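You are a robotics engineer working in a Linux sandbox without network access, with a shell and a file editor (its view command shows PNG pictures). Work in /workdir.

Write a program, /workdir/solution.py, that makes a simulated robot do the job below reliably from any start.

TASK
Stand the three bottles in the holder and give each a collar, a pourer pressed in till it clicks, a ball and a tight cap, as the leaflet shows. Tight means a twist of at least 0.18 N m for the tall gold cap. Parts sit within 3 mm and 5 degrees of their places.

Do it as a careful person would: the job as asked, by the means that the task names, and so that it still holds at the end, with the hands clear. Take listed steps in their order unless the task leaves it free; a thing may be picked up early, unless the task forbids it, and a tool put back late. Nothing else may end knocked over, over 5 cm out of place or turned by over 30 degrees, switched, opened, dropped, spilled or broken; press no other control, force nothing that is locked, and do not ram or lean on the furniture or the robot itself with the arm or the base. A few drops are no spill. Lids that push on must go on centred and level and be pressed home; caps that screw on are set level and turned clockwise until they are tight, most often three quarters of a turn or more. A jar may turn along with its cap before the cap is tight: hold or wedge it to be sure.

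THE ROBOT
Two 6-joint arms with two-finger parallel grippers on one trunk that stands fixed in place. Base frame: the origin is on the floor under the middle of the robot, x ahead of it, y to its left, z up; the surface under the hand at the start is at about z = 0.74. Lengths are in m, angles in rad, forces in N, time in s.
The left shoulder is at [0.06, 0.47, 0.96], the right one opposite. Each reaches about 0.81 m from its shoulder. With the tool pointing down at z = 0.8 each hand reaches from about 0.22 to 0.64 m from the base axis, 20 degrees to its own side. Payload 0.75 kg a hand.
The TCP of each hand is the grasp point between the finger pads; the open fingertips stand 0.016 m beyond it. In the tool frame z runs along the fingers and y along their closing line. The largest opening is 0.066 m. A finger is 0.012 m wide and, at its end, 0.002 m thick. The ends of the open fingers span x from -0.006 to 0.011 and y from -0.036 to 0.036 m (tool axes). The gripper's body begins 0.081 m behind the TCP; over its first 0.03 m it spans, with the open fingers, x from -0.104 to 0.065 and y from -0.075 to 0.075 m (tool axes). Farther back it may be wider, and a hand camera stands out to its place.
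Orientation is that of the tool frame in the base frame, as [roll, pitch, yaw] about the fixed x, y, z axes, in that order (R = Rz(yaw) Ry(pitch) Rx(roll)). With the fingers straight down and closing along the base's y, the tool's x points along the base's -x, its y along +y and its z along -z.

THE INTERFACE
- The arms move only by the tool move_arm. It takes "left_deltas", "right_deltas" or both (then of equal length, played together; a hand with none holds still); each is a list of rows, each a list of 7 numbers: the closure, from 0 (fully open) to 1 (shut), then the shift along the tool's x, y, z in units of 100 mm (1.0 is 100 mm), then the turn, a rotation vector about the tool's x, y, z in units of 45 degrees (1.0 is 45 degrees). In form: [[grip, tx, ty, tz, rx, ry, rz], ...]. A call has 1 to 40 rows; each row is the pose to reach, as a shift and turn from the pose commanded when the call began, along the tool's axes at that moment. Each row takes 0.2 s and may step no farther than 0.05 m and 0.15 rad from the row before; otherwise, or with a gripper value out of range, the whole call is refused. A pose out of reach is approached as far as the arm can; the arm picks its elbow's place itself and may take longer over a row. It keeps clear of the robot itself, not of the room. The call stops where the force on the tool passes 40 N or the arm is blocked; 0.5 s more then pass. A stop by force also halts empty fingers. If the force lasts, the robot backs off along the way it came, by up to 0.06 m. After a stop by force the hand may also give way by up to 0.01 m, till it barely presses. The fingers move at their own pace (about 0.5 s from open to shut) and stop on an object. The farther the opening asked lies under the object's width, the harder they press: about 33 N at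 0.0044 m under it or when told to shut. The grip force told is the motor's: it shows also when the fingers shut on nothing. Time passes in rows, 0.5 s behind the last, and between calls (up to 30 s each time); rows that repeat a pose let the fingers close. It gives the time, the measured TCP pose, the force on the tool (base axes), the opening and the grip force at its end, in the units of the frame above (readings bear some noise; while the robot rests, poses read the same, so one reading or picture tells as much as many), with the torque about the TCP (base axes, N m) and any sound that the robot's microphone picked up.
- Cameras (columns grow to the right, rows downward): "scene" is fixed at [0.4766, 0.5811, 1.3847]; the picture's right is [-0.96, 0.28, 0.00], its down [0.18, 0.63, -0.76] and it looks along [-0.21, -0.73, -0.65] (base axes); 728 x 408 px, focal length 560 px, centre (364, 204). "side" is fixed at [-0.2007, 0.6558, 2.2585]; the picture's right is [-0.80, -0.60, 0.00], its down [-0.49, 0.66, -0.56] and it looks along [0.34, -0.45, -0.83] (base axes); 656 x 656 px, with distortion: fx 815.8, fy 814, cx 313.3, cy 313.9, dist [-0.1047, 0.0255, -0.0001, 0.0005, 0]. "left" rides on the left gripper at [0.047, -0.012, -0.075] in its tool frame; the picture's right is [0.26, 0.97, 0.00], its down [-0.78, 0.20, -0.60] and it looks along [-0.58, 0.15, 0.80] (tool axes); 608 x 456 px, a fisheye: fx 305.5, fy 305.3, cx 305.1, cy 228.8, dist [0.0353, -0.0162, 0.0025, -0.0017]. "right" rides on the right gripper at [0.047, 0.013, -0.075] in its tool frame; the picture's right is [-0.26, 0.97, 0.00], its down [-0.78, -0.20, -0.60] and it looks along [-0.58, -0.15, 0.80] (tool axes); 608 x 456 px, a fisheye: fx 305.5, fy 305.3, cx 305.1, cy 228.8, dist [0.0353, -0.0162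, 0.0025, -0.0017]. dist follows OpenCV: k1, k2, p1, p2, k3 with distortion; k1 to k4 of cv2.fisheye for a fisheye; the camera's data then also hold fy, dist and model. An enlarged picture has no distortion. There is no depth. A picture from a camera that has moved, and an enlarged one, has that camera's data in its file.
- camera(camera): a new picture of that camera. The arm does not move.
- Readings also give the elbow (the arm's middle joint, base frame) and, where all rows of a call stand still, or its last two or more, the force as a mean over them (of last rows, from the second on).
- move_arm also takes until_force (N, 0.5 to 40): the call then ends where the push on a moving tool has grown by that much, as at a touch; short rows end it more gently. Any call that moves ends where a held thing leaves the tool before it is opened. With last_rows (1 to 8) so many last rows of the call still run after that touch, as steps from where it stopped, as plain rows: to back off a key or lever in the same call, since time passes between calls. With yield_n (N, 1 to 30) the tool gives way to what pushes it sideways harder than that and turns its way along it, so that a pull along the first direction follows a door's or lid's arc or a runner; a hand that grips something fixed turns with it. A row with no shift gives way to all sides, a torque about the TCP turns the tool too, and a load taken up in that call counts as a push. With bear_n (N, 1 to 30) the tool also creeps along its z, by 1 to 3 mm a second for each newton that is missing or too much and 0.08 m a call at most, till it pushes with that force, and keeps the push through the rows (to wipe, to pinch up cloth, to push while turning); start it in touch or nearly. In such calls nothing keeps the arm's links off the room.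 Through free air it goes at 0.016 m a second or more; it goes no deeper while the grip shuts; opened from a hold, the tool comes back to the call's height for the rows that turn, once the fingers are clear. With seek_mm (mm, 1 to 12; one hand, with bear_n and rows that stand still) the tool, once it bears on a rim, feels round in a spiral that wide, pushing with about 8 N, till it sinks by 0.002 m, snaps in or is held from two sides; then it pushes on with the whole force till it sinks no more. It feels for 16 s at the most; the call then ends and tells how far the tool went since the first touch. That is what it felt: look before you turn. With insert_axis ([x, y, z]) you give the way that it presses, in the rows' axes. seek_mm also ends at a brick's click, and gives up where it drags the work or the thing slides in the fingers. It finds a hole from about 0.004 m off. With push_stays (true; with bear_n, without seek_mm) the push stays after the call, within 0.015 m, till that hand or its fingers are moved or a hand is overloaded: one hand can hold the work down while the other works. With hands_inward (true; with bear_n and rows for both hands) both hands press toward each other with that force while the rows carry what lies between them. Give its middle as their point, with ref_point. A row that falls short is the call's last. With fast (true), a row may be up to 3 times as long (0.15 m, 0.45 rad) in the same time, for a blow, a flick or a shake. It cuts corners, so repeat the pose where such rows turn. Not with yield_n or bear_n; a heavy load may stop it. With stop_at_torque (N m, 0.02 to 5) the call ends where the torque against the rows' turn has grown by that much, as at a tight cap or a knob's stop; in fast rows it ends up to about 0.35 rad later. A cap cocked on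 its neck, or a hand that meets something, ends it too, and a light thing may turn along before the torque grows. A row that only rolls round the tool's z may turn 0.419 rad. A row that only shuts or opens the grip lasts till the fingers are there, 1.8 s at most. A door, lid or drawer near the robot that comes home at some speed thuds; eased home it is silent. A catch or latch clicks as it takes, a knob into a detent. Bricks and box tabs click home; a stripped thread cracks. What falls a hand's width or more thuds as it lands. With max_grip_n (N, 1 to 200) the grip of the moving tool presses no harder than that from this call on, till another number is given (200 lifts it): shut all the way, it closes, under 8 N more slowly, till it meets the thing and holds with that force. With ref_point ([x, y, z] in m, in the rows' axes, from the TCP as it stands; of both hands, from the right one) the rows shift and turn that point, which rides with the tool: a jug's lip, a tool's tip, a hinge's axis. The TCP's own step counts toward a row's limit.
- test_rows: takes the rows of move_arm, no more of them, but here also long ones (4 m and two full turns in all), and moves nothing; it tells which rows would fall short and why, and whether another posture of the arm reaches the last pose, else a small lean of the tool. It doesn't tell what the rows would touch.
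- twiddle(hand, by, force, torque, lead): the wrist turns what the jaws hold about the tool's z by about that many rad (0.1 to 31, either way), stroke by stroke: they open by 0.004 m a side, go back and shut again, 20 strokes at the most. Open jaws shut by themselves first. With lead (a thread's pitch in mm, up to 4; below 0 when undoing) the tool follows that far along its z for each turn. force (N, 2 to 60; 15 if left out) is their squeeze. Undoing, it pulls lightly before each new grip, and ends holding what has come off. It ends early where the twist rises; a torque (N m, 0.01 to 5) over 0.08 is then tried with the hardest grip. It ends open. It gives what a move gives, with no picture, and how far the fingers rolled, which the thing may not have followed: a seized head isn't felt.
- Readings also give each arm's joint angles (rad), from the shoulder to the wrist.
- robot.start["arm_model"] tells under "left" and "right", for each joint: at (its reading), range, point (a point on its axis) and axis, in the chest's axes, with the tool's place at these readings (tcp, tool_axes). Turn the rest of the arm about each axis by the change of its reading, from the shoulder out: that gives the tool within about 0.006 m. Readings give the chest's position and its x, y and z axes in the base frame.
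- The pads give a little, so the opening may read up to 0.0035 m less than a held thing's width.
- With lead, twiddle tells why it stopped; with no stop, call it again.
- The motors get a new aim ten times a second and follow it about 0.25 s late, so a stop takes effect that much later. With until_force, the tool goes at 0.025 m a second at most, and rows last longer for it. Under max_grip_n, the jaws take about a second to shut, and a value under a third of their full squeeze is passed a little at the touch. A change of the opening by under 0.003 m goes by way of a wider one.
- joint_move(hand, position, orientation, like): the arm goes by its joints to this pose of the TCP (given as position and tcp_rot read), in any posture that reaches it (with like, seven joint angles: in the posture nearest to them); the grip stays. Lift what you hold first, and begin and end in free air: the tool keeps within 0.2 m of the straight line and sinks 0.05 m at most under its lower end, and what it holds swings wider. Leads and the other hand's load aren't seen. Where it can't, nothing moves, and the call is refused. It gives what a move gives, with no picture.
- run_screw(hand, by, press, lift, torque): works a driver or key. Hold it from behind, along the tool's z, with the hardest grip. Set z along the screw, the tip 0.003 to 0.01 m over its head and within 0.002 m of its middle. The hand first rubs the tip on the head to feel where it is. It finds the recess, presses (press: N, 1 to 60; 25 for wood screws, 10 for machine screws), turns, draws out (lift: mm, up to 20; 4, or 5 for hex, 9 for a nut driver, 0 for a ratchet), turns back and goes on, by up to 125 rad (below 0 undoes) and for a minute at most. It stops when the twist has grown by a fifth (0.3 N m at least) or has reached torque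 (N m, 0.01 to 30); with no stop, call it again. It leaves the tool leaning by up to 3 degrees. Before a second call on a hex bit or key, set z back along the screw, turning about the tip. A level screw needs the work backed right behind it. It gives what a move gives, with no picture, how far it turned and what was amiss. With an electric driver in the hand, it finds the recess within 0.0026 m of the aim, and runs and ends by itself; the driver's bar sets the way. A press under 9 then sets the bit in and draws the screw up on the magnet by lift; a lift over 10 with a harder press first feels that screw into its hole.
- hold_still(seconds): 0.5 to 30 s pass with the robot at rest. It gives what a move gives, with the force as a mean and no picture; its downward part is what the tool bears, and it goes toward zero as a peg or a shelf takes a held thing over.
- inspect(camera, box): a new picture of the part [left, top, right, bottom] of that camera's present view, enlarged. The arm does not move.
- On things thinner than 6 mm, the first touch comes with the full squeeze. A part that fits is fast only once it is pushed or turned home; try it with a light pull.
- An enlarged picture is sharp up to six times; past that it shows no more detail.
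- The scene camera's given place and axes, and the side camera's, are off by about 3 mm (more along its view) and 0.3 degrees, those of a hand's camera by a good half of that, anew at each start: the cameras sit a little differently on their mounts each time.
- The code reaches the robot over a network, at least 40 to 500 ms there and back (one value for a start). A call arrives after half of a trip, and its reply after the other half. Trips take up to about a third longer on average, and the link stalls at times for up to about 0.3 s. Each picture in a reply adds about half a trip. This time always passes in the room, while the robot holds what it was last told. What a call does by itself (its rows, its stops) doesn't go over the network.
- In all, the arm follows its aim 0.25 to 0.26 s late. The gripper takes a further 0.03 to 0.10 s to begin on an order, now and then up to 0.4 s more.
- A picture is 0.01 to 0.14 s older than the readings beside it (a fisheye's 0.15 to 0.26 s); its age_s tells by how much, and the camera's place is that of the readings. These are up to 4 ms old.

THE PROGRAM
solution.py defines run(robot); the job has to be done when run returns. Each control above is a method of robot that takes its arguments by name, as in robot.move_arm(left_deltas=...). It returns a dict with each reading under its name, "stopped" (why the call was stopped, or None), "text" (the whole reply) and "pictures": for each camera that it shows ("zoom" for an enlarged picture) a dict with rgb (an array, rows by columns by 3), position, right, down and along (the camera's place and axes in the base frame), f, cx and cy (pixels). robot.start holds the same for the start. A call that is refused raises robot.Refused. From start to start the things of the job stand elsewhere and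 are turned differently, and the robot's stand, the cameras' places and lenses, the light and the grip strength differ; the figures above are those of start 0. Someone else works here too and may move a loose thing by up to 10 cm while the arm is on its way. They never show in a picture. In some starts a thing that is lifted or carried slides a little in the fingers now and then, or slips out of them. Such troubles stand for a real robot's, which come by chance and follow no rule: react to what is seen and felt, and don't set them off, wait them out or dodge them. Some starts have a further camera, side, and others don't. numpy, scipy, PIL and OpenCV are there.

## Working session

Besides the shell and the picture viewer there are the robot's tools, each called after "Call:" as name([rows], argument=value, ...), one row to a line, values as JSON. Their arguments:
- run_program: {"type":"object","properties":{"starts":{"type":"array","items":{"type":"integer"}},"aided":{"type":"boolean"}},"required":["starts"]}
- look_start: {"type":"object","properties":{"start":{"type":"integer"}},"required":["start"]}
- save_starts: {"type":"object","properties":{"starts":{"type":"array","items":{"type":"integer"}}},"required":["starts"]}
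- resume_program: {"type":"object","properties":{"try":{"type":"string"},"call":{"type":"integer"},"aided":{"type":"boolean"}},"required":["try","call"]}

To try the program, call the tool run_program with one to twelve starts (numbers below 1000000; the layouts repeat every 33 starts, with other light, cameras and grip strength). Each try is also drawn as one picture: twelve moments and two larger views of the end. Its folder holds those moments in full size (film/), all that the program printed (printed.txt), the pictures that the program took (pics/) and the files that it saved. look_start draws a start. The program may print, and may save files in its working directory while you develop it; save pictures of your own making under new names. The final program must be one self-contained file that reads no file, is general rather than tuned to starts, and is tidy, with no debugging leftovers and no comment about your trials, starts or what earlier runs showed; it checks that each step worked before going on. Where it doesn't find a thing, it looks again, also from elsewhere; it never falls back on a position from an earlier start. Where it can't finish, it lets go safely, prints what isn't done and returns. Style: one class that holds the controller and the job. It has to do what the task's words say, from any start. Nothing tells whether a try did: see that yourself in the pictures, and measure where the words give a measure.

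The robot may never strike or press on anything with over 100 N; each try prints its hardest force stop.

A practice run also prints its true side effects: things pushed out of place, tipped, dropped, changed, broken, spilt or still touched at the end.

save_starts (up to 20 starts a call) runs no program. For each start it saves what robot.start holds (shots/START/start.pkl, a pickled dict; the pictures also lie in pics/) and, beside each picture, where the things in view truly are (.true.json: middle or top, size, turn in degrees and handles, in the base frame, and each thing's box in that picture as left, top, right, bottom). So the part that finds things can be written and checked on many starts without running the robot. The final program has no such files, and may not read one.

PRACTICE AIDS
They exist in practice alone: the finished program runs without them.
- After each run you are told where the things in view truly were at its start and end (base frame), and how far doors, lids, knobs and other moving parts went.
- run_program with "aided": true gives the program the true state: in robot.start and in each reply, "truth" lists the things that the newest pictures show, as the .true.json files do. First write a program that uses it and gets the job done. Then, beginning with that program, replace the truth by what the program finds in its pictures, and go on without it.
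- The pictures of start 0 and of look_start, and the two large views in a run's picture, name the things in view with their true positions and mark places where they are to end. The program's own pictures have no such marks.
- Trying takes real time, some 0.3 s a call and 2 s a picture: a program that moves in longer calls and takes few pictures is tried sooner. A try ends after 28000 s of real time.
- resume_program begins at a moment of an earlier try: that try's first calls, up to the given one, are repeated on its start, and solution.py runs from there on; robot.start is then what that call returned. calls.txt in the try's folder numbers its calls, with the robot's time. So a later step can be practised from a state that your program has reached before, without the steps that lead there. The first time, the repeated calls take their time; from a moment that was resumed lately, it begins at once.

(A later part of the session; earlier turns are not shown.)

```bash
cd /workdir && cat src/d_move.py src/z_run.py
```

```text
    def carve(self, view):
        """Maps how tall the things on the table can be at most: nothing stands between a camera and the mat."""
        clear = cv2.morphologyEx(view.colours['mat'].astype(np.uint8), cv2.MORPH_OPEN, np.ones((7, 7)))
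        for part in self.obstacles():
            cover(view, shell(part), clear, 1, 4)
        clear &= view.free
        for height in np.r_[0.0, 0.012:0.28:0.015]:
            self.relief[(lookup(clear, project(view, MAP + height * UP)) > 0) & (self.relief > height)] = height

    def chart(self, view, part):
        """Marks the low things that a close view shows round a part, such as the edge of the holder's plate."""
        near, part.charted = apart(MAP, part.foot) < 0.04, True
        solid = cover(view, shell(part), view.free & ~view.colours['mat'], 0, 4)
        solid = cv2.dilate(cv2.erode(solid, np.ones((5, 5))), np.ones((13, 13)))
        self.relief[near] = np.maximum(self.relief[near], 0.008 * lookup(solid, project(view, MAP[near] + PLATE * UP)))

    def note(self, view):
        """Enters the things that a view shows and the list lacks, fallen ones too, or has standing elsewhere."""
        taken, found = np.zeros_like(view.free), detect(view, ORDER if self.rings else RIMS)
        for part in self.obstacles(*self.known('ring', 'ball')):
            cover(view, shell(part), taken, 1, 3)
        for kind in set(self.missing()) & set(LYING_TILT):
            for point in candidates(view, kind, fallen=True):
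                if not lookup(taken, project(view, point + RADIUS[kind] * UP)):
                    standing, *postures = rested(kind, point, AZIMUTHS[::1 if kind == 'bottle' else 3])
                    seen = self.spot(view, standing, 0.7 * RADIUS[kind], postures)
                    if (seen and seen.score * seen.share > 0.4 and seen.colour > COLOUR_SHARE[kind]
                            and seen.on_mat > (0.55 if kind == 'pourer' else 0.2)):
                        found.append(seen)
        for seen in sorted(found, key=lambda seen: -seen.score - 0.1 * seen.rest[2] - 0.4 * seen.on_mat):
            part = thing(seen.kind, self.foot_of(sighting(view, seen)), seen.rest)
            same = [one for one in self.things if one.kind == part.kind and apart(one.foot, part.foot) < 0.015]
            # The more often a part has been missed at a place, the better it must fit to be believed there again.
            if lookup(taken, project(view, middle_of(seen))) or any(
                    one.state != 'lost' or seen.score < 0.1 * len(same) for one in same):
                continue
            moved = [one for one in self.known(part.kind) if apart(one.foot, part.foot) < 0.13
                     and not any(apart(one.foot, other.foot) < 0.015 for other in found)]
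            if part.kind in ('ring', *self.missing()):
                part.tried = same[-1].tried if same else []
                self.things.append(part)
                cover(view, shell(part), taken, int(part.kind != 'ring'))
                self.trace('new', part.kind, part.foot, part.axis, seen.score)
            elif moved and seen.score > 0.45 and not self.spot(view, moved[0]):
                self.trace('moved', part.kind, moved[0].foot, part.foot, seen.score)
                vars(moved[0]).update(vars(part))

    # Moving

    def joints(self, hand):
        tool = Rotation.from_euler('xyz', self.reply[hand + '_tcp_rot']).as_matrix()
        return inverse(hand, np.array(self.reply[hand + '_position']), tool)

    def pose(self, hand):
        return self.true_pose(hand, self.joints(hand))

    def place_of(self, hand, point):
        """Where a point given in the tool's frame is now."""
        tcp, tool = self.pose(hand)
        return tcp + tool @ point

    def joints_for(self, hand, tcp, tool):
        """The joint readings at which the tool truly has these poses."""
        errors = self.arms[hand].errors
        true = inverse(hand, tcp - errors[15:], tool)
        return true - misreading(errors, true - errors[:6])

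    def jump(self, hand, tcp, tool):
        """Goes through free air by the joints, which also makes the commanded pose known again."""
        arm, joints = self.arms[hand], np.clip(self.joints_for(hand, tcp, tool), JOINT_LOW, JOINT_HIGH)
        command = joints + self.band(hand, joints, 0).mean(0)
        tcp, tool, _ = forward(hand, command)
        self.reply = self.robot.joint_move(hand=hand, position=tcp.tolist(), like=np.insert(command, 2, 0).tolist(),
                                           orientation=Rotation.from_matrix(tool).as_euler('xyz').tolist())
        arm.command, arm.stopped = command, False

    def send(self, hand, commands, **options):
        """Plays joint commands as rows of move_arm."""
        arm, steps, last = self.arms[hand], [], self.arms[hand].command
        for command in np.clip(commands, JOINT_LOW, JOINT_HIGH):
            tcps, tools, _ = forward(hand, np.array([last, command]))
            count = int(max(length(tcps[1] - tcps[0]) / 0.046, length(rotvec(tools[0].T @ tools[1])) / 0.143,
                            abs(np.log((command[2] - CRANK) / (last[2] - CRANK))) / 0.12)) + 1
            steps += list(np.linspace(last, command, count + 1)[1:])
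            last = command
        for first in range(0, len(steps), 40):
            tcps, tools, _ = forward(hand, np.array([arm.command] + steps[first:first + 40]))
            rows = np.c_[np.full(len(tcps), 1 - arm.width / OPENING), (tcps - tcps[0]) @ tools[0] * 10,
                         rotvec(tools[0].T @ tools) * 4 / np.pi]
            self.reply = self.robot.move_arm(**{hand + '_deltas': rows[1:].tolist()}, **options)
            arm.command = steps[first:first + 40][-1]
            self.heard += str(self.reply.get('heard', ''))
            if self.reply['stopped'] or 'out of reach' in self.reply['text']:
                arm.command, arm.stopped = self.joints(hand), True
                raise Setback('the %s arm was stopped: %s' % (hand, self.reply['stopped'] or 'out of reach'))
            if 'leant on' in self.reply['text']:
                raise Setback('the %s arm has touched something' % hand)

    def band(self, hand, joints, push):
        """The leads at which each joint begins to fall and to rise, while the hand presses down with a force."""
        arm = self.arms[hand]
        weight = BOTTLE_WEIGHT if arm.load and arm.load.kind == 'bottle' else 0
        return leads(joints) + arm.drag + (push - weight) * give(hand, joints)

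    def follow(self, hand, poses, hold=1, push=None):
        """Moves through true poses, leading each joint by what its friction takes; push is given where it touches."""
        arm, joints, commands = self.arms[hand], self.joints(hand), []
        start = joints
        lead = np.clip(arm.command - joints, *(self.band(hand, joints, push or 0) + [[-0.006], [0.006]]))
        for tcp, tool in poses:
            goal = self.joints_for(hand, self.within_reach(hand, tcp, tool), tool)
            rising, moving = (goal > joints).astype(int), abs(goal - joints) > 0.0015
            lead = np.where(moving, self.band(hand, goal, push or 0)[rising, range(6)], lead)
            commands.append(goal + lead)
            joints = np.where(moving, goal, joints)
        self.send(hand, commands + commands[-1:] * hold)
        self.trace('follow', hand, goal, rising, moving)
        if push is None:
            gain = 0.5 if abs(goal - start).max() < 0.04 else 0.15
            arm.drag[rising, range(6)] += gain * moving * np.clip(goal - self.joints(hand), -0.01, 0.01)
            arm.drag = arm.drag.clip(-0.012, 0.012)

    def set_grip(self, hand, width, force=200):
        self.arms[hand].width = width
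        self.send(hand, [self.arms[hand].command] * 2, max_grip_n=force)

    def settle(self, hand, point, target, tool, tolerance, leeway=0.002):
        """Brings a point of the tool's frame to a target; the wrist alone takes out the last millimetres sideways."""
        for patience in np.linspace(1, 1.8, 7):
            miss = target - self.place_of(hand, point)
            level = abs(miss[2]) < leeway * patience
            self.trace('settle', hand, miss)
            if level and length(miss[:2]) < tolerance * patience:
                return
            now = self.pose(hand)[1]
            lever = now @ (point + WRIST * UP)
            leaned = swing(unit(lever), unit(lever + miss * [1, 1, 0])) @ now
            if level and length(rotvec(leaned @ tool.T)) < 0.025:
                self.follow(hand, [(self.place_of(hand, -WRIST * UP) + WRIST * leaned[:, 2], leaned)], 0)
                continue
            goal = self.joints_for(hand, self.within_reach(hand, target - tool @ point, tool), tool)
            self.follow(hand, [self.true_pose(hand, step) for step in (0.7 * goal + 0.3 * self.joints(hand), goal)], 0)
            left = target[2] - self.place_of(hand, point)[2]
            if left < min(0.9 * miss[2], -leeway) and self.reply[hand + '_contact_force'][2] > 12:
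                break
        if length(target - self.place_of(hand, point)) > 0.005:
            raise Setback('something is in the way of the %s hand' % hand)

    def lower(self, hand, point, level):
        """Lowers a point of the tool's frame gently until it is at a level or rests; returns the height left."""
        tcp, tool = self.pose(hand)
        top = now = self.place_of(hand, point)[2]
        stalls = 0
        while now > level + 0.002 and stalls < 2:
            drop = min(0.009 if top - now < 0.012 else 0.014, now - level + 0.001)
            self.follow(hand, [(tcp - (top - now + drop * share) * UP, tool) for share in (0.35, 0.7, 1)], 0, push=0)
            before, now = now, self.place_of(hand, point)[2]
            self.trace('lower', hand, self.pose(hand)[0] - tcp, now - level)
            stalls = stalls + 1 if before - now < min(0.3 * drop, 0.002) else 0
        return now - level

    def press(self, hand, force):
        """Bears straight down with a force; with none, the arm relaxes where it is."""
        joints = self.joints(hand)
        falling, rising = self.band(hand, joints, force)
        lead = (falling + rising + np.tanh(give(hand, joints) * STIFFNESS * force) * (rising - falling)) / 2
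        self.send(hand, np.linspace(self.arms[hand].command, joints + lead, 4 if force else 2)[1:])

    def rise(self, hand, height, hold=0):
        tcp, tool = self.pose(hand)
        self.follow(hand, [(tcp + share * height * UP, tool) for share in (0.15, 0.4, 0.7, 1)], hold, push=0)

    # Planning

    def within_reach(self, hand, tcp, tool):
        """Draws TCP positions towards the shoulder as far as the length of the arm requires."""
        wrist = tcp - WRIST * tool[..., 2] - SHOULDER[hand] - self.arms[hand].errors[15:]
        longest = (UPPER_ARM + FOREARM) * np.cos((JOINT_LOW[2] - CRANK + self.arms[hand].errors[2] + 0.02) / 2)
        room = np.sqrt(np.maximum(longest ** 2 - wrist[..., 2] ** 2, 0.01)) / length(wrist[..., :2])
        return tcp + np.minimum(room - 1, 0)[..., None] * wrist * [1, 1, 0]

    def hazards(self, hand, tcps, tools, width, obstacles, load=None):
        """For each pose: the joints' distance from their limits, the gap to known things, the dip into unknown ones."""
        joints = self.joints_for(hand, tcps, tools)
        slack = np.minimum(joints - JOINT_LOW, JOINT_HIGH - joints).min(1)
        local = np.concatenate([gripper_points(width)] + ([shell(load)] if load else []))
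        forearm = forearm_points(tcps - WRIST * tools[..., 2], forward(hand, joints)[2])
        points = np.concatenate([tcps[:, None] + local @ tools.swapaxes(1, 2), forearm], 1)
        x, y, z = np.moveaxis(points, -1, 0).astype(np.float32)
        gaps = np.minimum(z - TABLE + 0.02 * (length(points - tcps[:, None]) < 0.05),
                          np.maximum(x - STAND_FRONT, z - STAND_TOP)).min(1)
        for part in obstacles:
            top = float(shell(part)[:, 2].max())
            for share in (0.5,) if abs(part.axis[2]) > 0.9 else (0.1, 0.5, 0.9):
                centre = (part.foot + share * HEIGHT[part.kind] * part.axis).astype(np.float32)
                beside = np.sqrt((x - centre[0]) ** 2 + (y - centre[1]) ** 2) - RADIUS[part.kind]
                if part.kind == 'ring':
                    beside = np.where(apart(tcps, part.foot)[:, None] < RADIUS['bottle'], -0.006 - beside, beside)
                gaps = np.minimum(gaps, np.maximum(beside, z - top).min(1))
        heights = lookup(self.relief, (points[..., :2] - MAP[0, 0, :2]) / MAP_CELL + 0.5)
        return slack, gaps, (((heights > 0) & (z < TABLE + heights)) * np.where(z < TABLE + 0.008, 8, 1)).sum(1)

    def path(self, hand, tcp, tool, height, detour):
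        """Poses up to a height, across by way of a point beside the straight line, and down to the goal."""
        start, facing = self.pose(hand)
        change = self.joints_for(hand, tcp, tool) - self.joints(hand)
        rough, first = SIDE[hand] * (change[0] - change[5]), azimuth_of(facing)
        turn = rough + wrapped(azimuth_of(tool) - first - rough)
        lean = rotvec(facing.T @ spin(2, -turn) @ tool)
        corners = np.array([[*start, 0], [*start[:2], height, 0], [*((start + tcp)[:2] / 2 + detour), height, 0.5],
                            [*tcp[:2], height, 1], [*tcp, 1]])
        samples = []
        for a, b in zip(corners, corners[1:]):
            rows = max(length((b - a)[:2]) / 0.044, abs(b[2] - a[2]) / 0.03, (b - a)[3] * length([turn, *lean]) / 0.14)
            samples += list(np.linspace(a, b, 2 * int(rows + 0.9) + 1)[1:])
        samples = np.array(samples or [corners[-1]] * 2)
        tools = spin(2, turn * samples[:, 3]) @ facing @ rotation(np.outer(samples[:, 3], lean))
        return self.within_reach(hand, samples[:, :3], tools), tools

    def route(self, hand, tcp, tool):
        """The shortest of many paths to a pose that keeps clear of everything."""
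        arm, start = self.arms[hand], self.pose(hand)[0]
        width = max(arm.width, self.reply[hand + '_gripper_width'])
        floor = max(start[2], tcp[2] + 0.012)
        ways = [(2 * lift + length((tcp - start)[:2] / 2 + detour) + length((tcp - start)[:2] / 2 - detour)
                 + 0.1 * length(detour), floor + lift, detour)
                for lift in (0, 0.03, 0.06, 0.1, 0.14, 0.19) if lift == 0 or floor + lift < TABLE + 0.37
                for detour in np.array(list(product((-0.2, -0.12, -0.06, 0, 0.06, 0.12, 0.2), repeat=2)))]
        best, lowest = None, np.inf
        for cost, height, detour in sorted(ways, key=lambda way: way[0]):
            if cost >= lowest:
                break
            tcps, tools = self.path(hand, tcp, tool, height, detour)
            slack, gaps, dips = self.hazards(hand, tcps, tools, width, self.obstacles(), arm.load)
            wanted = np.minimum(gaps[0] + 0.2 * length((tcps - tcps[0])[:, :2]),
                                gaps[-1] + 0.2 * length((tcps - tcps[-1])[:, :2])).clip(None, 0.022)
            cost += (150 * (wanted - 0.002 - gaps).clip(0).max() + 50 * (-slack).clip(0).max()
                     + 0.05 * np.clip(dips.max() - max(dips[0], dips[-1]), 0, 8))
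            if cost < lowest:
                best, lowest = list(zip(tcps, tools))[1::2], cost
                self.trace('route', cost, height, detour, gaps, slack, dips)
        return best

    def travel(self, hand, tcp, tool, hold=2):
        """Goes to a pose, with the other arm out of the way."""
        if self.hand not in (None, hand):
            self.park()
        self.hand = hand
        self.follow(hand, self.route(hand, tcp, tool), hold)

    def park(self):
        self.travel(self.hand, PARKING[self.hand], attitude(0, 0), 0)
        self.hand = None

    def grip_point(self, part, place):
        """Where a part is pinched while it is at a place: on its axis, but a ball a little away from a ring's wall."""
        aside = np.zeros(3)
        for ring in self.rings if part.kind == 'ball' else ():
            beside = apart(place.foot, ring.foot) - RADIUS['ring'] + 0.0035
            aside[:2] += unit((place.foot - ring.foot)[:2]) * np.sign(beside) * max(0.0195 - abs(beside), 0) / 2
        return place.foot + part.hold * place.axis + unit(aside) * min(length(aside), 0.003)

    def grasp_costs(self, part, place, levels, obstacles):
        """How awkward it is to hold a part at some heights over a place, for each hand (rows) and grip (columns)."""
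        costs = np.tile(GRIP_COSTS, (2, 1))
        costs[:, (abs(GRIPS[..., 1] @ place.axis) > 0.09) & (part.kind != 'ball')] = np.inf
        height = part.hold * place.axis[2] + place.foot[2] - shell(place)[:, 2].min()
        costs[:, abs(GRIPS[:, 2, 1]) * (part.width / 2 + 0.006) > height - 0.0045] = np.inf
        for tool in place.tried:
            costs += 2 * np.exp(-8 * length(rotvec(GRIPS @ tool.T)) ** 2)
        for (hand, row), level in product(zip(SIDE, costs), levels):
            tools = GRIPS[row < np.inf]
            tcps = self.grip_point(part, place) + level * UP - tools @ PINCH
            slack, gaps, dips = self.hazards(hand, tcps, tools, min(part.width + 0.012, OPENING), obstacles)
            row[row < np.inf] += (np.where((slack < 0.02) | (gaps < -0.005), np.inf, 0) + 0.6 * np.sqrt(dips)
                                  + 2 * (1 - slack / 0.25).clip(0) ** 2
                                  + 6 * (1 - gaps / 0.016).clip(0) ** 2 + 3000 * (0.0015 - gaps).clip(0)
                                  + 0.15 * abs(self.joints_for(hand, tcps, tools)[:, 5] - self.joints(hand)[5]))
        return costs

    def pick_costs(self, part, more=()):
        return self.grasp_costs(part, part, (0, headroom(part)), [*self.obstacles(part), *more])

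    def place_costs(self, part, goal):
        levels = (RELEASE[part.kind], ENTRY[part.kind] + 0.008) if goal.kind == 'ring' else (0, 0.03)
        return self.grasp_costs(part, goal, levels, self.obstacles(part, goal, *goal.stack))

    def vantage(self, hand, tcp, tool, target):
        """A place near a pose from which the camera sees the top of a target past the fingers and their load."""
        view, load = self.lens(hand), self.arms[hand].load
        cover(view, shell(load), view.free, 0, 6)
        steps = (-0.08, -0.06, -0.04, -0.02, 0, 0.02, 0.04, 0.06, 0.08)
        shifts = np.array(list(product(steps, steps, (0.008, 0.03)))) @ spin(2, azimuth_of(tool)).T
        tools = np.tile(tool, (len(shifts), 1, 1))
        tcps = self.within_reach(hand, tcp + shifts, tools)
        rim = shell(target)
        rim = rim[rim[:, 2] > rim[:, 2].max() - 0.015]
        seen = lookup(view.free, project(view, (rim - tcps[:, None]) @ tool)).mean(1)
        slack, gaps, dips = self.hazards(hand, tcps, tools, GRIP_WIDTH[load.kind], self.obstacles(), load)
        risk = (slack < 0) + 30 * (0.015 - gaps).clip(0) + 0.01 * dips
        return tcps[np.argmin(length(tcps - tcp) - 0.25 * seen + risk)]


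def run(robot):
    Job(robot).run()
```

```bash
cd /workdir && cat src/c_job.py && cat dev/ed.py dev/mk.sh dev/final.py
```

```text
class Job:
    """The controller of both arms and the assembly job."""

    def __init__(self, robot):
        self.robot, self.reply = robot, robot.start
        self.arms = {hand: Record(errors=np.zeros(18), mount=np.zeros(18), home=self.joints(hand), command=None,
                                  stopped=False, width=OPENING, drag=np.zeros((2, 6)), load=None) for hand in SIDE}
        self.sightings, self.things, self.rings, self.heard = [], [], [], ''
        self.hand = self.last_seen = None
        self.relief = np.zeros(MAP.shape[:2])
        for hand, arm in self.arms.items():
            view = self.view_of(hand, robot.start['pictures'][hand])
            view.free[:] = 1
            fingers = fit(view, 'fingers', np.zeros(3), shift=[0.003] * 3, tilt=1e-6)
            if fingers.score > 0.5:
                arm.errors[9:12] = arm.mount[9:12] = -fingers.foot

    def known(self, *kinds):
        """The rings, or the parts on the table, of these kinds."""
        return [one for one in self.things if one.kind in kinds and one.state == 'loose']

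    def missing(self):
        """The kinds of which a part is unaccounted for."""
        return [kind for kind in ORDER if sum(one.kind == kind and one.state != 'lost' for one in self.things) < 3]

    def obstacles(self, *ignored):
        return [one for one in self.things
                if one.state not in ('held', 'lost') and not any(one is other for other in ignored)]

    # Seeing

    def true_pose(self, hand, joints, errors=None):
        errors = self.arms[hand].errors if errors is None else errors
        tcp, tool, _ = forward(hand, joints + misreading(errors, joints))
        return tcp + errors[15:], tool

    def lens(self, hand):
        """A hand's camera in the tool's frame, with the mask of what the fingers leave free."""
        picture = self.robot.start['pictures'][hand]
        view = Record(hand=hand, focal=np.array([picture['f'], picture['fy']]), fisheye=picture['dist'],
                      centre=np.array([picture['cx'], picture['cy']]))
        lit = cv2.blur(picture['rgb'].max(2), (5, 5)) > 5
        view.free = cv2.erode(lit.astype(np.uint8), np.ones((9, 9)), borderValue=0)
        view.eye, view.axes = mounted(hand, self.arms[hand].errors, np.zeros(3), EYE)
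        for depths, margin in (((0, 0.02, 0.04), 2), ((0.04, 0.06, 0.08), 12)):
            for finger in finger_points(self.reply[hand + '_gripper_width'], depths):
                cover(view, finger, view.free, 0, margin)
        return view

    def view_of(self, hand, picture):
        """A hand's picture, prepared for fitting in the tool's frame."""
        view = self.lens(hand)
        view.joints, view.image = self.joints(hand), cv2.GaussianBlur(picture['rgb'].astype(np.float32), (0, 0), 0.7)
        view.colours, view.slant = colours_of(view.image), np.angle(grain(view.image)) / 2
        return view

    def look(self, hand):
        """Takes a picture; a part in the hand, which may have slid down, is measured anew in it and masked out."""
        view, load = self.view_of(hand, self.robot.camera(camera=hand)['pictures'][hand]), self.arms[hand].load
        if load:
            axes, feet = swing(UP, load.axis), load.foot - np.outer([0, 0.005, 0.01, 0.015], self.pose(hand)[1][2])
            seen = max((fit(view, load.kind, foot, axes, (0.003, 0.001, 0.003), 0.05, widths)
                        for foot in (*feet, slide(view, load.kind, load.foot, axes, 0.006))
                        for widths in ((8, 4, 2, 1.2), (3, 2, 1.2))), key=lambda part: part.score)
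            self.trace('held', view, seen)
            load.seen = seen.score > GOOD_FIT[load.kind]
            if load.seen:
                load.foot, load.axis = seen.foot, seen.axis
            cover(view, shell(load), view.free, 0, 3)
        return self.located(view)

    def spot(self, view, part, reach=0.012, postures=(), tint=0.5):
        """Measures a part at about its expected place, where it may have other postures; None if it is not seen."""
        view, fits = Record(**{**vars(view), 'free': view.free.copy()}), []
        for other in self.obstacles(part):
            sections = shell(other).reshape(16, -1, 3)
            for piece in np.hstack([sections, np.roll(sections, 1, 0)]) if apart(other.foot, part.foot) > 0.015 else ():
                if apart(piece.mean(0), view.eye) < apart(middle_of(part), view.eye):
                    cover(view, piece, view.free, 0)
        for guess in (part, *postures):
            axes = swing(UP, guess.axis)
            for foot in (guess.foot, slide(view, part.kind, guess.foot, axes, reach)):
                seen = fit(view, part.kind, foot, axes, (0.005, 0.005, 0.003), (0.01, 0.01, 0.2), (4, 2, 1.2))
                fits.append(((seen.score + 0.04 * (guess is part)) * seen.share, seen, guess))
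        seen = judge(view, *max(fits, key=lambda fitted: fitted[0])[1:])
        self.trace('spot', view, seen, part, fits)
        shown = seen.share > (0.35 if part.axis[2] > 0.9 else 0.12) and seen.colour >= tint * COLOUR_SHARE[part.kind]
        return seen if shown and seen.score > GOOD_FIT[part.kind] else None

    def trace(self, *args):
        pass

    def located(self, view):
        """Gives a view the camera's place that follows from the present calibration."""
        view.tcp, view.tool = self.true_pose(view.hand, view.joints)
        view.eye, view.axes = mounted(view.hand, self.arms[view.hand].errors, view.tcp, view.tool)
        return view

    def foot_of(self, sight, doubt=0.0003):
        """Where a sighted part stands, given that its height is known to within doubt."""
        eye, axes = mounted(sight.hand, self.arms[sight.hand].errors, *self.true_pose(sight.hand, sight.joints))
        point = eye + sight.point @ axes
        point += sight.spread[2] * (sight.level - point[2]) / (sight.spread[2, 2] + doubt ** 2)
        return point - GRIP_HEIGHT[sight.kind] * sight.axis

    def calibrate(self):
        """Finds the errors of both arms that make all sightings agree with each other and with the table."""
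        hands, joints, points, spreads, levels, marks = (
            np.array([getattr(sight, name) for sight in self.sightings if sight.kind != 'ball'])
            for name in ('hand', 'joints', 'point', 'spread', 'level', 'mark'))
        whiten = np.linalg.inv(np.linalg.cholesky(spreads))
        marks = np.unique(marks, return_inverse=True)[1]
        members = (marks == np.arange(marks.max() + 1)[:, None]).astype(float)

        def misfit(unknowns, trust):
            places, strays = -np.outer(levels, UP), []
            for (hand, arm), scaled in zip(self.arms.items(), unknowns.reshape(2, -1)):
                errors, own = arm.mount + scaled * ERROR_SIZES, hands == hand
                eyes, axes = mounted(hand, errors, *self.true_pose(hand, joints[own], errors))
                places[own] += eyes + np.einsum('nij,ni->nj', axes, points[own])
                strays.append((self.true_pose(hand, arm.home, errors)[0] - forward(hand, arm.home)[0]) / 0.004)
            weights = np.einsum('n,nki,nkj->nij', trust ** 2, whiten, whiten)[:, :2]
            means = np.linalg.solve(np.tensordot(members, weights[..., :2], 1),
                                    np.tensordot(members, weights @ places[..., None], 1))
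            places[:, :2] -= means[marks, :, 0]
            return np.concatenate([(whiten @ places[..., None])[..., 0] * trust[:, None], strays])

        unknowns = np.concatenate([(arm.errors - arm.mount) / ERROR_SIZES for arm in self.arms.values()])
        trust, steps = np.ones(len(hands)), np.eye(len(unknowns))
        for _ in range(5):
            sizes = length(misfit(unknowns, trust)[:len(trust)]) / trust
            trust = 1 / np.hypot(1, sizes / max(2.0, 1.5 * np.median(sizes)))
            left = misfit(unknowns, trust).ravel()
            slopes = np.array([misfit(unknowns + 1e-4 * step, trust).ravel() - left for step in steps]) * 1e4
            unknowns = unknowns - np.linalg.solve(slopes @ slopes.T + steps, slopes @ left + unknowns)
        for arm, scaled in zip(self.arms.values(), unknowns.reshape(2, -1)):
            arm.errors = arm.mount + scaled * ERROR_SIZES
        return sizes

    def match(self, batches, gate, slip):
        """Groups the sightings of several views by place; each view may be off as a whole by up to slip."""
        groups = []
        for batch in sorted(batches, key=len, reverse=True):
            feet = [self.foot_of(sight) for sight in batch]
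            gaps = np.array([np.zeros(3)] + [group.foot - foot for sight, foot in zip(batch, feet) for group in groups
                                             if group.kind == sight.kind and length(group.foot - foot) < slip])
            shift = max(gaps, key=lambda gap: (length(gaps[1:] - gap) < gate).sum())
            for sight, foot in zip(batch, feet):
                group = next((group for group in groups if group.kind == sight.kind
                              and length(group.foot - foot - shift) < gate), None)
                if group is None:
                    group = Record(kind=sight.kind, foot=foot + shift, axis=UP, mark=len(groups), sights=[])
                    groups.append(group)
                group.sights.append(sight)
                sight.mark = group.mark
        self.sightings = sum(batches, [])
        self.sizes = self.calibrate()
        return groups

    def interpret(self, views):
        """Calibrates the arms on the parts that several views have in common, and lists those parts."""
        for tilt, rounds in ((0.05, ((0, 0), (0.02, 0.06), (0.015, 0.04))), (0.005, ((0.012, 0.02), (0.012, 0)))):
            batches = [[sighting(view, part) for part in detect(self.located(view), RIMS, tilt)] for view in views]
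            for gate, slip in rounds:
                groups = self.match(batches, gate, slip)
        for group in groups:
            group.foot = np.median([self.foot_of(sight) for sight in group.sights], 0)
        return groups
def sub(f,*pairs):
    f='/workdir/'+f; s=open(f).read()
    for a,b in zip(pairs[::2],pairs[1::2]):
        assert s.count(a)==1,(s.count(a),a)
        s=s.replace(a,b)
    open(f,'w').write(s)
def fun(f,name,new):
    """replace a def (top level or method) by new text"""
    import re
    f='/workdir/'+f; s=open(f).read(); m=re.search(r'^( *)def %s\('%name,s,re.M); ind=len(m.group(1))
    e=re.search(r'\n+(?= {0,%d}\S)'%ind,s[m.end():]); end=m.end()+e.start() if e else len(s.rstrip('\n'))
    if not new.strip(): s=s[:m.start()].rstrip('\n')+s[end:]
    else: s=s[:m.start()]+new.strip('\n')+s[end:]
    open(f,'w').write(s)
cd /workdir; cat src/*.py dev/tail.py "$@" > solution.py; python -c "import ast;ast.parse(open('solution.py').read())"
import glob,re,ast
s=''.join(open(f).read() for f in sorted(glob.glob('/workdir/src/*.py')))
s=s.replace("    def trace(self, *args):\n        pass\n\n","")
s=re.sub(r'^ *self\.trace\(.*\n','',s,flags=re.M)
s=s.replace("        return sizes\n","").replace("self.sizes = self.calibrate()","self.calibrate()")
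ast.parse(s); assert 'trace' not in s
open('/workdir/solution.py','w').write(s)
for i,l in enumerate(s.split('\n'),1):
    if len(l)>120: print(i,len(l),l.strip())
print(s.count('\n'),'lines')
```

```bash
cd /workdir && cat src/a_head.py
```

```text
"""Stands three bottles in their holder and fits each with a collar, a pourer, a ball and a cap.

Everything is found with the hand cameras, by fitting the known outlines of the parts to the edges in the
pictures. The same sightings calibrate the arms. Lengths are in m, except in the profiles (mm).
"""
from functools import lru_cache
from itertools import permutations, product
from types import SimpleNamespace as Record

import cv2
import numpy as np
from scipy.spatial.transform import Rotation

TABLE = 0.74
UP = np.array([0.0, 0.0, 1.0])
EYE = np.eye(3)
MAP_CELL = 0.003
MAP = np.dstack(np.meshgrid(np.arange(0.05, 0.95, MAP_CELL), np.arange(-0.85, 0.7, MAP_CELL), TABLE))

# The arms: link lengths, joint limits and the stiffness of the joints (N m/rad).
SIDE = {'left': -1, 'right': 1}
SHOULDER = {hand: np.array([0.06, -0.47 * side, 0.96]) for hand, side in SIDE.items()}
PARKING = {hand: np.array([0.27, -0.55 * side, 1.07]) for hand, side in SIDE.items()}
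UPPER_ARM, FOREARM, WRIST, CRANK = 0.305853, 0.3, 0.1998, 0.195953
JOINT_LOW = np.array([-1.6, -1.3, CRANK + 0.36, -2.2, 0.3, -3.03])
JOINT_HIGH = np.array([1.6, 1.18, 2.75, 2.2, 2.12, 3.03])
STIFFNESS = np.array([43.0, 265.0, 227.0, 10.4, 37.1, 10.4])
OPENING = 0.066
STAND_FRONT, STAND_TOP = 0.183, 0.845
# The grips to choose from: the tool's axes for each azimuth of the fingers, with their lean and their roll sideways.
AZIMUTHS = np.radians(np.arange(0, 360, 10))
LEANS = np.radians([0, 8, 16, 24, 32, 40, 50, 60, -10, -20, -30, -40, -50] + [0, 0, 24, 40, -20] * 2)
ROLLS = np.radians([0] * 13 + [15] + [28] * 4 + [-15] + [-28] * 4)
GRIP_COSTS = np.repeat([0, 0.5, 1.1, 2, 2.9, 4, 7, 10, 0.6, 1.5, 5, 7, 10] + [1, 4, 5, 7, 5] * 2, len(AZIMUTHS))
GRIPS = Rotation.from_euler('ZXY', [(azimuth, roll, np.pi - lean) for lean, roll in zip(LEANS, ROLLS)
                                    for azimuth in AZIMUTHS]).as_matrix()
# How large an arm's errors may be: joint offsets, sag, shift and turn of the camera, shift of the shoulder.
ERROR_SIZES = np.repeat([0.02, 0.05, 0.015, 0.0002, 0.003, 0.005], 3)
PINCH = np.array([0.004, 0.0, 0.012])
# Poses from which the hands survey the table: x, y, z, azimuth, lean.
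LOOKOUTS = {'right': ((0.36, -0.48, 1.03, 0, -0.35), (0.36, -0.15, 1.03, 0, -0.35),
                      (0.52, -0.2, 1.02, -2.0, -0.45), (0.5, -0.45, 1.02, 1.6, -0.3)),
            'left': ((0.36, 0.33, 1.03, 0, -0.35), (0.36, 0.08, 1.03, 0, -0.35),
                     (0.4, 0.08, 1.0, 1.2, -0.3), (0.48, 0.25, 1.02, -1.6, -0.3))}

# Sections of the round parts, counter-clockwise: radius, height, edge (1 sharp, 0 rounded, -1 not visible).
PROFILES = {
    'ring': (((30, 0, 1), (37, 0, 1), (37, 24, 1), (32.9, 24, 1), (30, 16, 0)),),
    'bottle': (((0, 0, 0), (29.5, 0, 1), (29.5, 108, 0), (21, 118.5, 0), (13.5, 120.8, 1), (0, 120.8, 0)),
               ((9.5, 120.8, -1), (13.5, 120.8, -1), (13.5, 150, 1), (9.5, 150, 1))),
    'collar': (((15.5, 0, -1), (20, 0, 1), (20, 9, 0), (18, 13, 1), (14, 13, 1), (14, 1.5, 0)),),
    'pourer': (((0, 0, 0), (7.65, 0, 1), (9.15, 2.5, 0), (9.15, 12, -1), (13, 12, 1), (13, 14.5, 1),
                (11, 14.5, -1), (11, 27, 1), (8.95, 27, 1), (7.15, 23, 0), (7.15, 14.5, -1), (0, 14.5, 0)),),
    'cap': (((14.3, 0, 1), (17.5, 0, 1), (17.5, 36.5, 0), (16.5, 38.5, 1), (0, 38.5, 0), (0, 35, 0), (14.3, 35, -1)),),
}
RADIUS = {'ring': 0.037, 'bottle': 0.0295, 'collar': 0.02, 'pourer': 0.013, 'ball': 0.0064, 'cap': 0.0175}
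HEIGHT = {'ring': 0.024, 'bottle': 0.15, 'collar': 0.013, 'pourer': 0.027, 'ball': 0.013, 'cap': 0.0385}
GRIP_WIDTH = {'bottle': 0.027, 'collar': 0.04, 'pourer': 0.022, 'ball': 0.013, 'cap': 0.035}
GRIP_HEIGHT = {'ring': 0.02, 'bottle': 0.132, 'collar': 0.0085, 'pourer': 0.024, 'ball': 0.0085, 'cap': 0.022}
GRIP_FORCE = {'bottle': 200, 'collar': 12, 'pourer': 12, 'ball': 9, 'cap': 15}
LYING_TILT = {'bottle': np.pi / 2, 'collar': np.pi / 2, 'pourer': np.radians(68), 'cap': np.pi / 2}
PLATE, PLATE_SIZE, RING_PITCH, BOTTLE_WEIGHT = 0.006, (0.268, 0.087), 0.092, 2.0

# The assembly: the heights over a ring's floor at which each part first touches, is let go and comes to sit.
ORDER = ('bottle', 'collar', 'pourer', 'ball', 'cap')
ENTRY = {'bottle': 0.024, 'collar': 0.15, 'pourer': 0.15, 'ball': 0.165, 'cap': 0.165}
RELEASE = {'bottle': 0.0, 'collar': 0.12, 'pourer': 0.138, 'ball': 0.163, 'cap': 0.1405}
SEAT = {'bottle': 0.0, 'collar': 0.12, 'pourer': 0.1385, 'ball': 0.1535, 'cap': 0.133}
# The thread: its lead per rad and its length in rad. The twist as read holds the wrist's friction besides 0.18 N m.
THREAD_LEAD, THREAD_LENGTH, FIRM_TWIST = 0.003 / (2 * np.pi), 6 * np.pi, 0.32

# Recognition: height and radii of the rims seen from above, least share of colour, least share of matched outline.
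RIMS = {'ring': (0.024, (0.033, 0.037)), 'bottle': (0.108, (0.0295,)), 'collar': (0.012, (0.014, 0.0195)),
        'pourer': (0.027, (0.0085, 0.0115)), 'ball': (0.0065, ()), 'cap': (0.0375, (0.017,))}
COLOUR_SHARE = {'ring': 0.4, 'bottle': 0.35, 'collar': 0.12, 'pourer': 0.4, 'ball': 0.5, 'cap': 0.5}
GOOD_FIT = {'ring': 0.3, 'bottle': 0.3, 'collar': 0.3, 'pourer': 0.3, 'ball': 0.2, 'cap': 0.3}

# A step that did not work; the job looks again and repeats it.
Setback = RuntimeError


def spin(axis, angle):
    """Rotation matrices about a coordinate axis, for an angle or an array of angles."""
    cos, sin, j, k = np.cos(angle), np.sin(angle), (axis + 1) % 3, (axis + 2) % 3
    rot = np.zeros(np.shape(angle) + (3, 3))
    rot[..., axis, axis] = 1
    rot[..., j, j], rot[..., j, k], rot[..., k, j], rot[..., k, k] = cos, -sin, sin, cos
    return rot


def rotation(vector):
    return Rotation.from_rotvec(vector).as_matrix()


def rotvec(matrix):
    return Rotation.from_matrix(matrix).as_rotvec()


def length(vectors):
    return np.linalg.norm(vectors, axis=-1)


def unit(vectors):
    return vectors / (length(vectors)[..., None] + 1e-12)


def swing(source, target):
    """The smallest rotation that takes one unit vector to another."""
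    normal = np.cross(source, target)
    return rotation((unit(normal) if length(normal) > 1e-7 else EYE[0]) * np.arctan2(length(normal), source @ target))


def attitude(azimuth, lean):
    """Tool axes with the fingers leaning from straight down towards an azimuth."""
    return spin(2, azimuth) @ spin(1, np.pi - np.asarray(lean))


def azimuth_of(tool):
    return np.arctan2(-tool[0, 1], tool[1, 1])


def heading(vector):
    return np.arctan2(vector[1], vector[0])


def apart(first, second):
    """Distance between points as seen from above."""
    return length((first - second)[..., :2])


def wrapped(angle):
    return (angle + np.pi) % (2 * np.pi) - np.pi


def forward(hand, joints):
    """TCP position, tool axes and elbow position for joint angles."""
    side, q = SIDE[hand], np.moveaxis(joints, -1, 0)
    waist = spin(2, side * q[0])
    fore = waist @ spin(1, q[1] + q[2])
    tool = fore @ spin(2, side * q[3]) @ spin(1, q[4]) @ spin(2, side * q[5])
    elbow = SHOULDER[hand] + UPPER_ARM * (waist @ spin(1, q[1] + CRANK))[..., 2]
    return elbow + FOREARM * fore[..., 2] + WRIST * tool[..., 2], tool, elbow


def inverse(hand, tcp, tool):
    """Joint angles for tool poses; a pose that is too far away gives a stretched arm."""
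    side = SIDE[hand]
    x, y, z = np.moveaxis(tcp - WRIST * tool[..., 2] - SHOULDER[hand], -1, 0)
    cos = (x * x + y * y + z * z - UPPER_ARM ** 2 - FOREARM ** 2) / (2 * UPPER_ARM * FOREARM)
    bend, waist = np.arccos(np.clip(cos, -1, 1)), np.arctan2(y, x)
    upper = np.arctan2(np.hypot(x, y), z) - np.arctan2(FOREARM * np.sin(bend), UPPER_ARM + FOREARM * np.cos(bend))
    rest = np.swapaxes(spin(2, waist) @ spin(1, upper + bend), -1, -2) @ tool
    return np.stack([side * waist, upper - CRANK, bend + CRANK, side * np.arctan2(rest[..., 1, 2], rest[..., 0, 2]),
                     np.arccos(np.clip(rest[..., 2, 2], -1, 1)),
                     side * np.arctan2(rest[..., 2, 1], -rest[..., 2, 0])], -1)


def misreading(errors, joints):
    """How far the joints truly stand from their readings: six offsets and three terms of sag."""
    q = np.moveaxis(joints, -1, 0)
    hand = np.sin(q[1] + q[2]) * np.cos(q[4]) + np.cos(q[1] + q[2]) * np.cos(q[3]) * np.sin(q[4])
    fore = 0.24 * np.sin(q[1] + q[2]) + 0.05 * hand
    upper, none = 0.43 * np.sin(q[1] + CRANK) + fore, 0 * hand
    return errors[:6] + np.stack([none, errors[6] * upper, errors[7] * fore, none, errors[8] * 0.4 * hand, none], -1)


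def leads(joints):
    """How far a command must lead each joint against sag and friction, to make it fall (row 0) or rise (row 1)."""
    out = np.sin(joints[1] + CRANK)
    return np.array([[-0.8, -26.6 - 26.3 * out, -11, -1, -2, -1], [1.4, -0.6 - 9 * out, -1.6, 1, 1.5, 1]]) / 1e3


def give(hand, joints):
    """How far a command must lead each joint for every newton with which the hand is to press down."""
    heights = forward(hand, joints + 1e-6 * np.eye(7, 6))[0][:, 2]
    return (heights[6] - heights[:6]) * 1e6 / STIFFNESS


def mounted(hand, errors, tcp, tool):
    """Position and axes (as rows) of a hand's camera; errors[9:15] tell how it sits on its mount."""
    side = SIDE[hand]
    place = np.array([0.047, 0.0125 * side, -0.0745]) + errors[9:12]
    axes = np.array([[-0.2558 * side, 0.96673, 0], [-0.77565, -0.20524 * side, -0.59686],
                     [-0.577, -0.15268 * side, 0.80234]]) @ rotation(errors[12:15]).T
    return tcp + tool @ place, axes @ np.swapaxes(tool, -1, -2)


def project(view, points):
    """Pixel coordinates of points in a fisheye picture or an enlarged one."""
    x, y, z = np.moveaxis((points - view.eye) @ view.axes.T, -1, 0)
    if view.fisheye is None:
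        scale = 1 / np.maximum(z, 1e-4)
    else:
        radius = np.hypot(x, y) + 1e-12
        angle = np.minimum(np.arctan2(radius, z), 1.5)
        scale = angle * np.polyval([*view.fisheye[::-1], 1], angle ** 2) / radius
    return np.stack([x * scale, y * scale], -1) * view.focal + view.centre


def lookup(image, pixels):
    """Nearest pixel values, with the border repeated outward."""
    return image[np.clip(pixels[..., 1], 0, image.shape[0] - 1).astype(int),
                 np.clip(pixels[..., 0], 0, image.shape[1] - 1).astype(int)]


def finger_points(width, depths):
    """Corners and side middles of both fingers' sections at distances behind their tips (tool frame)."""
    return np.array([(x, side * (width / 2 + y), 0.016 - d) for side in (-1, 1) for d in depths
                     for x in (-0.0008 - 0.346 * d, 0.004, 0.0089 + 0.208 * d)
                     for y in (0.095 * d, 0.0016 + 0.425 * d)]).reshape(2, -1, 3)


def gripper_points(width):
    """Points on the fingers and on those faces of the gripper, its rails and cameras that may meet something."""
    blocks = [(np.linspace(-0.03, 0.065, 5), np.linspace(-0.03, 0.03, 3), [-0.072]),
              (np.linspace(-0.025, 0.025, 3), [-0.08, -0.055, 0.055, 0.08], [-0.078]),
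              (np.linspace(-0.11, -0.055, 3), np.linspace(-0.025, 0.025, 3), [-0.085]),
              ([-0.02, 0.02], [-0.1, 0.1], [-0.11]),
              ([-0.12, 0.065], [-0.025, 0.025], [-0.11]),
              ([-0.04, 0.04], [-0.025, 0.025], [-0.14, -0.17, -0.2, -0.23])]
    fingers = finger_points(width, (0, 0.005, 0.01, 0.014, 0.019, 0.025, 0.034, 0.045, 0.06, 0.075)).reshape(-1, 3)
    return np.concatenate([fingers] + [list(product(*block)) for block in blocks])


def forearm_points(wrists, elbows):
    """Points on the sides and the underside of the forearm, for each of many postures."""
    across = unit(np.cross(wrists - elbows, UP))
    under = np.cross(unit(wrists - elbows), across)
    girth = 0.048 * unit(np.array([across, under + across, under, under - across, -across]))
    return np.concatenate(np.linspace(wrists + girth, elbows + girth, 9)).swapaxes(0, 1)


def finger_edges(width):
    """Points and tangents of the finger edges that the hand's camera sees against the background."""
    y = 0.4914 * width
    lines = np.array([[(-0.0008, y, 0.016), (0.0089, y, 0.016)], [(-0.0008, y, 0.016), (-0.0112, y + 0.00286, -0.014)],
                      [(0.0089, y + 0.0019, 0.016), (0.012, y + 0.0083, 0.001)]])
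    first, last = np.concatenate([lines, lines * [1, -1, 1]]).swapaxes(0, 1)
    points = np.concatenate([first + share * (last - first) for share in np.linspace(0.1, 0.9, 24)])
    return points, np.tile(unit(last - first), (24, 1))


@lru_cache(None)
def section(profile):
    """The inside of a profile as a picture with five pixels to the mm, and the height of its first row."""
    corners = np.array(profile, float)[:, :2]
    low = corners[:, 1].min() - 1
    solid = np.zeros((int((corners[:, 1].max() - low + 1) * 5), int(corners[:, 0].max() * 5 + 6)), np.uint8)
    cv2.fillPoly(solid, [np.round((corners - [0, low]) * 5).astype(np.int32)], 1)
    return cv2.erode(solid, np.ones((3, 3), np.uint8)), low


def hidden(profile, points, eye):
    """Which points a solid of revolution hides from the eye."""
    solid, low = section(profile)
    steps = np.linspace(0.1, 1, 50) ** 2 * np.hypot(2 * solid.shape[1], solid.shape[0]) / 5
    rays = points[:, None] * 1e3 + unit(eye - points)[:, None] * steps[:, None]
    cells = np.stack([np.hypot(rays[..., 0], rays[..., 1]), rays[..., 2] - low], -1) * 5 + 0.5
    return lookup(solid, cells).any(1)


def contours(profile, eye, count=96):
    """Points and tangents of the visible rims and flanks of a solid of revolution."""
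    corners = np.array(profile, float)[:, :2] / 1e3
    sides = np.roll(corners, -1, 0) - corners
    normals = unit(sides[:, ::-1] * [1, -1])
    away, bearing = np.hypot(*eye[:2]) + 1e-9, np.arctan2(eye[1], eye[0])
    angles = (np.arange(count) + 0.5) * 2 * np.pi / count
    spacing = 2 * np.pi * corners[:, 0].max() / count
    points, tangents = [], []
    for i, (radius, z) in enumerate(corners):
        if radius > 0 and profile[i][2] >= 0:
            below, above = (n[0] * (away * np.cos(angles) - radius) + n[1] * (eye[2] - z) > 0
                            for n in normals[[i - 1, i]])
            turns = spin(2, bearing + angles[below | above if profile[i][2] else below ^ above])
            points.append(turns @ [radius, 0, z])
            tangents.append(turns[..., 1])
        cos = (radius - normals[i, 1] * (eye[2] - z) / normals[i, 0]) / away if normals[i, 0] > 0.05 else 2
        steps = int(length(sides[i]) / spacing * away / length(eye))
        if abs(cos) < 1 and steps:
            along = np.insert(sides[i], 1, 0)
            flank = [radius, 0, z] + np.outer((np.arange(steps) + 0.5) / steps, along)
            for turn in spin(2, bearing + np.arccos(cos) * np.array([-1, 1])):
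                points.append(flank @ turn.T)
                tangents.append(np.tile(turn @ unit(along), (steps, 1)))
    points, tangents = np.concatenate(points), np.concatenate(tangents)
    seen = ~hidden(profile, points, eye)
    return points[seen], tangents[seen]


def outline(kind, eye):
    """Points and tangents of the edges that a part shows to an eye, all in the frame of the part's foot."""
    if kind == 'fingers':
        return finger_edges(OPENING)
    if kind == 'ball':
        turns = swing(UP, unit(eye - RADIUS[kind] * UP)) @ spin(2, np.arange(48) * np.pi / 24)
        return RADIUS[kind] * (turns[..., 0] + UP), turns[..., 1]
    return tuple(map(np.concatenate, zip(*(contours(profile, eye) for profile in PROFILES[kind]))))


def edge_peaks(view, pixels, normals, reach):
    """Offsets and strengths (0 to 1) of the picture's edges along lines through the given pixels."""
    steps = np.arange(-reach - 1, reach + 1.01, 0.5)
    lines = pixels[:, None] + steps[:, None] * normals[:, None] - 0.5
    across = (normals[:, ::-1] * [-1, 1])[:, None]
    colours = np.mean([cv2.remap(view.image, (lines + shift * across).astype(np.float32), None, cv2.INTER_CUBIC,
                                 borderMode=cv2.BORDER_REPLICATE) for shift in (-1.3, 0, 1.3)], 0)
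    slope = length(colours[:, 2:] - colours[:, :-2])
    before, here, after = slope[:, :-2], slope[:, 1:-1], slope[:, 2:]
    peak = (here > before) & (here >= after)
    offsets = steps[2:-2] + peak * 0.25 * (before - after) / np.minimum(before - 2 * here + after, -1e-6)
    skew = lookup(view.slant, lines[:, 2:-2] + 0.5) - np.arctan2(normals[:, 1], normals[:, 0])[:, None]
    return offsets, peak * here ** 2 / (here ** 2 + 9) * np.cos(skew) ** 10


def fit(view, kind, foot, axes=EYE, shift=(0.02, 0.02, 0.02), tilt=0.1, widths=(8, 4, 2, 1.2)):
    """Pulls a part's outline onto the picture's edges; shift and tilt tell how unsure the first guess is."""
    prior = np.diag(np.r_[shift, np.ones(3) * tilt] ** -2.0)
    moved = np.zeros(6)
    for width in widths:
        points, tangents = outline(kind, (view.eye - foot) @ axes)
        arms = points @ axes.T
        pixels = project(view, foot + arms)
        flow = np.stack([project(view, foot + arms + 1e-5 * step) - pixels for step in EYE], 1) * 1e5
        normals = unit(np.einsum('ni,nij->nj', tangents @ axes.T, flow))[:, ::-1] * [1, -1]
        slopes = np.einsum('nij,nj->ni', flow, normals)
        pivot = axes[:, 2] * GRIP_HEIGHT.get(kind, 0)
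        slopes = np.hstack([slopes, np.cross(arms - pivot, slopes)])
        offsets, strengths = edge_peaks(view, pixels, normals, 2.5 * width)
        visible = lookup(view.free, pixels) > 0
        step = np.zeros(6)
        for spread in width * np.linspace(1, 0.55, 8):
            votes = strengths * np.exp(-0.5 * ((offsets - (slopes @ step)[:, None]) / spread) ** 2)
            weights, targets = votes.max(1) * visible, offsets[np.arange(len(votes)), votes.argmax(1)]
            weighted = slopes.T * weights / (1 + spread ** 2)
            step = np.linalg.solve(weighted @ slopes + prior, weighted @ targets - prior @ moved)
        turn = rotation(step[3:])
        foot, axes, moved = foot + step[:3] + pivot - turn @ pivot, turn @ axes, moved + step
    return Record(kind=kind, foot=foot, axis=axes[:, 2], score=weights.sum() / max(visible.sum(), 1),
                  share=visible.mean(), doubt=np.linalg.inv(weighted @ slopes + prior),
                  pixels=pixels + normals * (slopes @ step)[:, None], weights=weights)


def grain(image):
    """Edge directions as complex numbers with doubled angle, of length 1 at strong edges."""
    across, down = cv2.Sobel(image, -1, 1, 0) / 8, cv2.Sobel(image, -1, 0, 1) / 8
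    return ((across + 1j * down) ** 2).sum(2) / ((across ** 2 + down ** 2).sum(2) + 16)


def slide(view, kind, foot, axes, reach):
    """Moves a part across the line of sight, by up to reach, to where its outline matches the picture best."""
    middle = foot + axes[:, 2] * 0.8 * HEIGHT[kind]
    plane = swing(UP, unit(middle - view.eye))[:, :2].T
    flow = (project(view, middle + 1e-3 * plane) - project(view, middle)) * 1e3
    shrink = max(1, int(length(flow).mean() * 0.0006))
    steps = int(reach * length(flow).mean() / shrink) + 1
    field = grain(cv2.resize(view.image, None, fx=1 / shrink, fy=1 / shrink, interpolation=cv2.INTER_AREA))
    rows, columns = field.shape
    field = np.pad(field * cv2.resize(view.free, (columns, rows)), 2 * steps)
    points, tangents = outline(kind, (view.eye - foot) @ axes)
    pixels = project(view, foot + points @ axes.T)
    courses = unit(project(view, foot + (points + 1e-4 * tangents) @ axes.T) - pixels) @ [1, -1j]
    score = np.zeros((2 * steps + 1, 2 * steps + 1))
    for (x, y), course in zip(np.floor(pixels / shrink).astype(int) + steps, courses):
        if 0 <= x < columns + 2 * steps and 0 <= y < rows + 2 * steps:
            score -= (field[y:y + 2 * steps + 1, x:x + 2 * steps + 1] * course ** 2).real
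    best = np.array(np.unravel_index(score.argmax(), score.shape)[::-1])
    return foot + np.linalg.solve(flow.T, (best - steps) * shrink) @ plane
```

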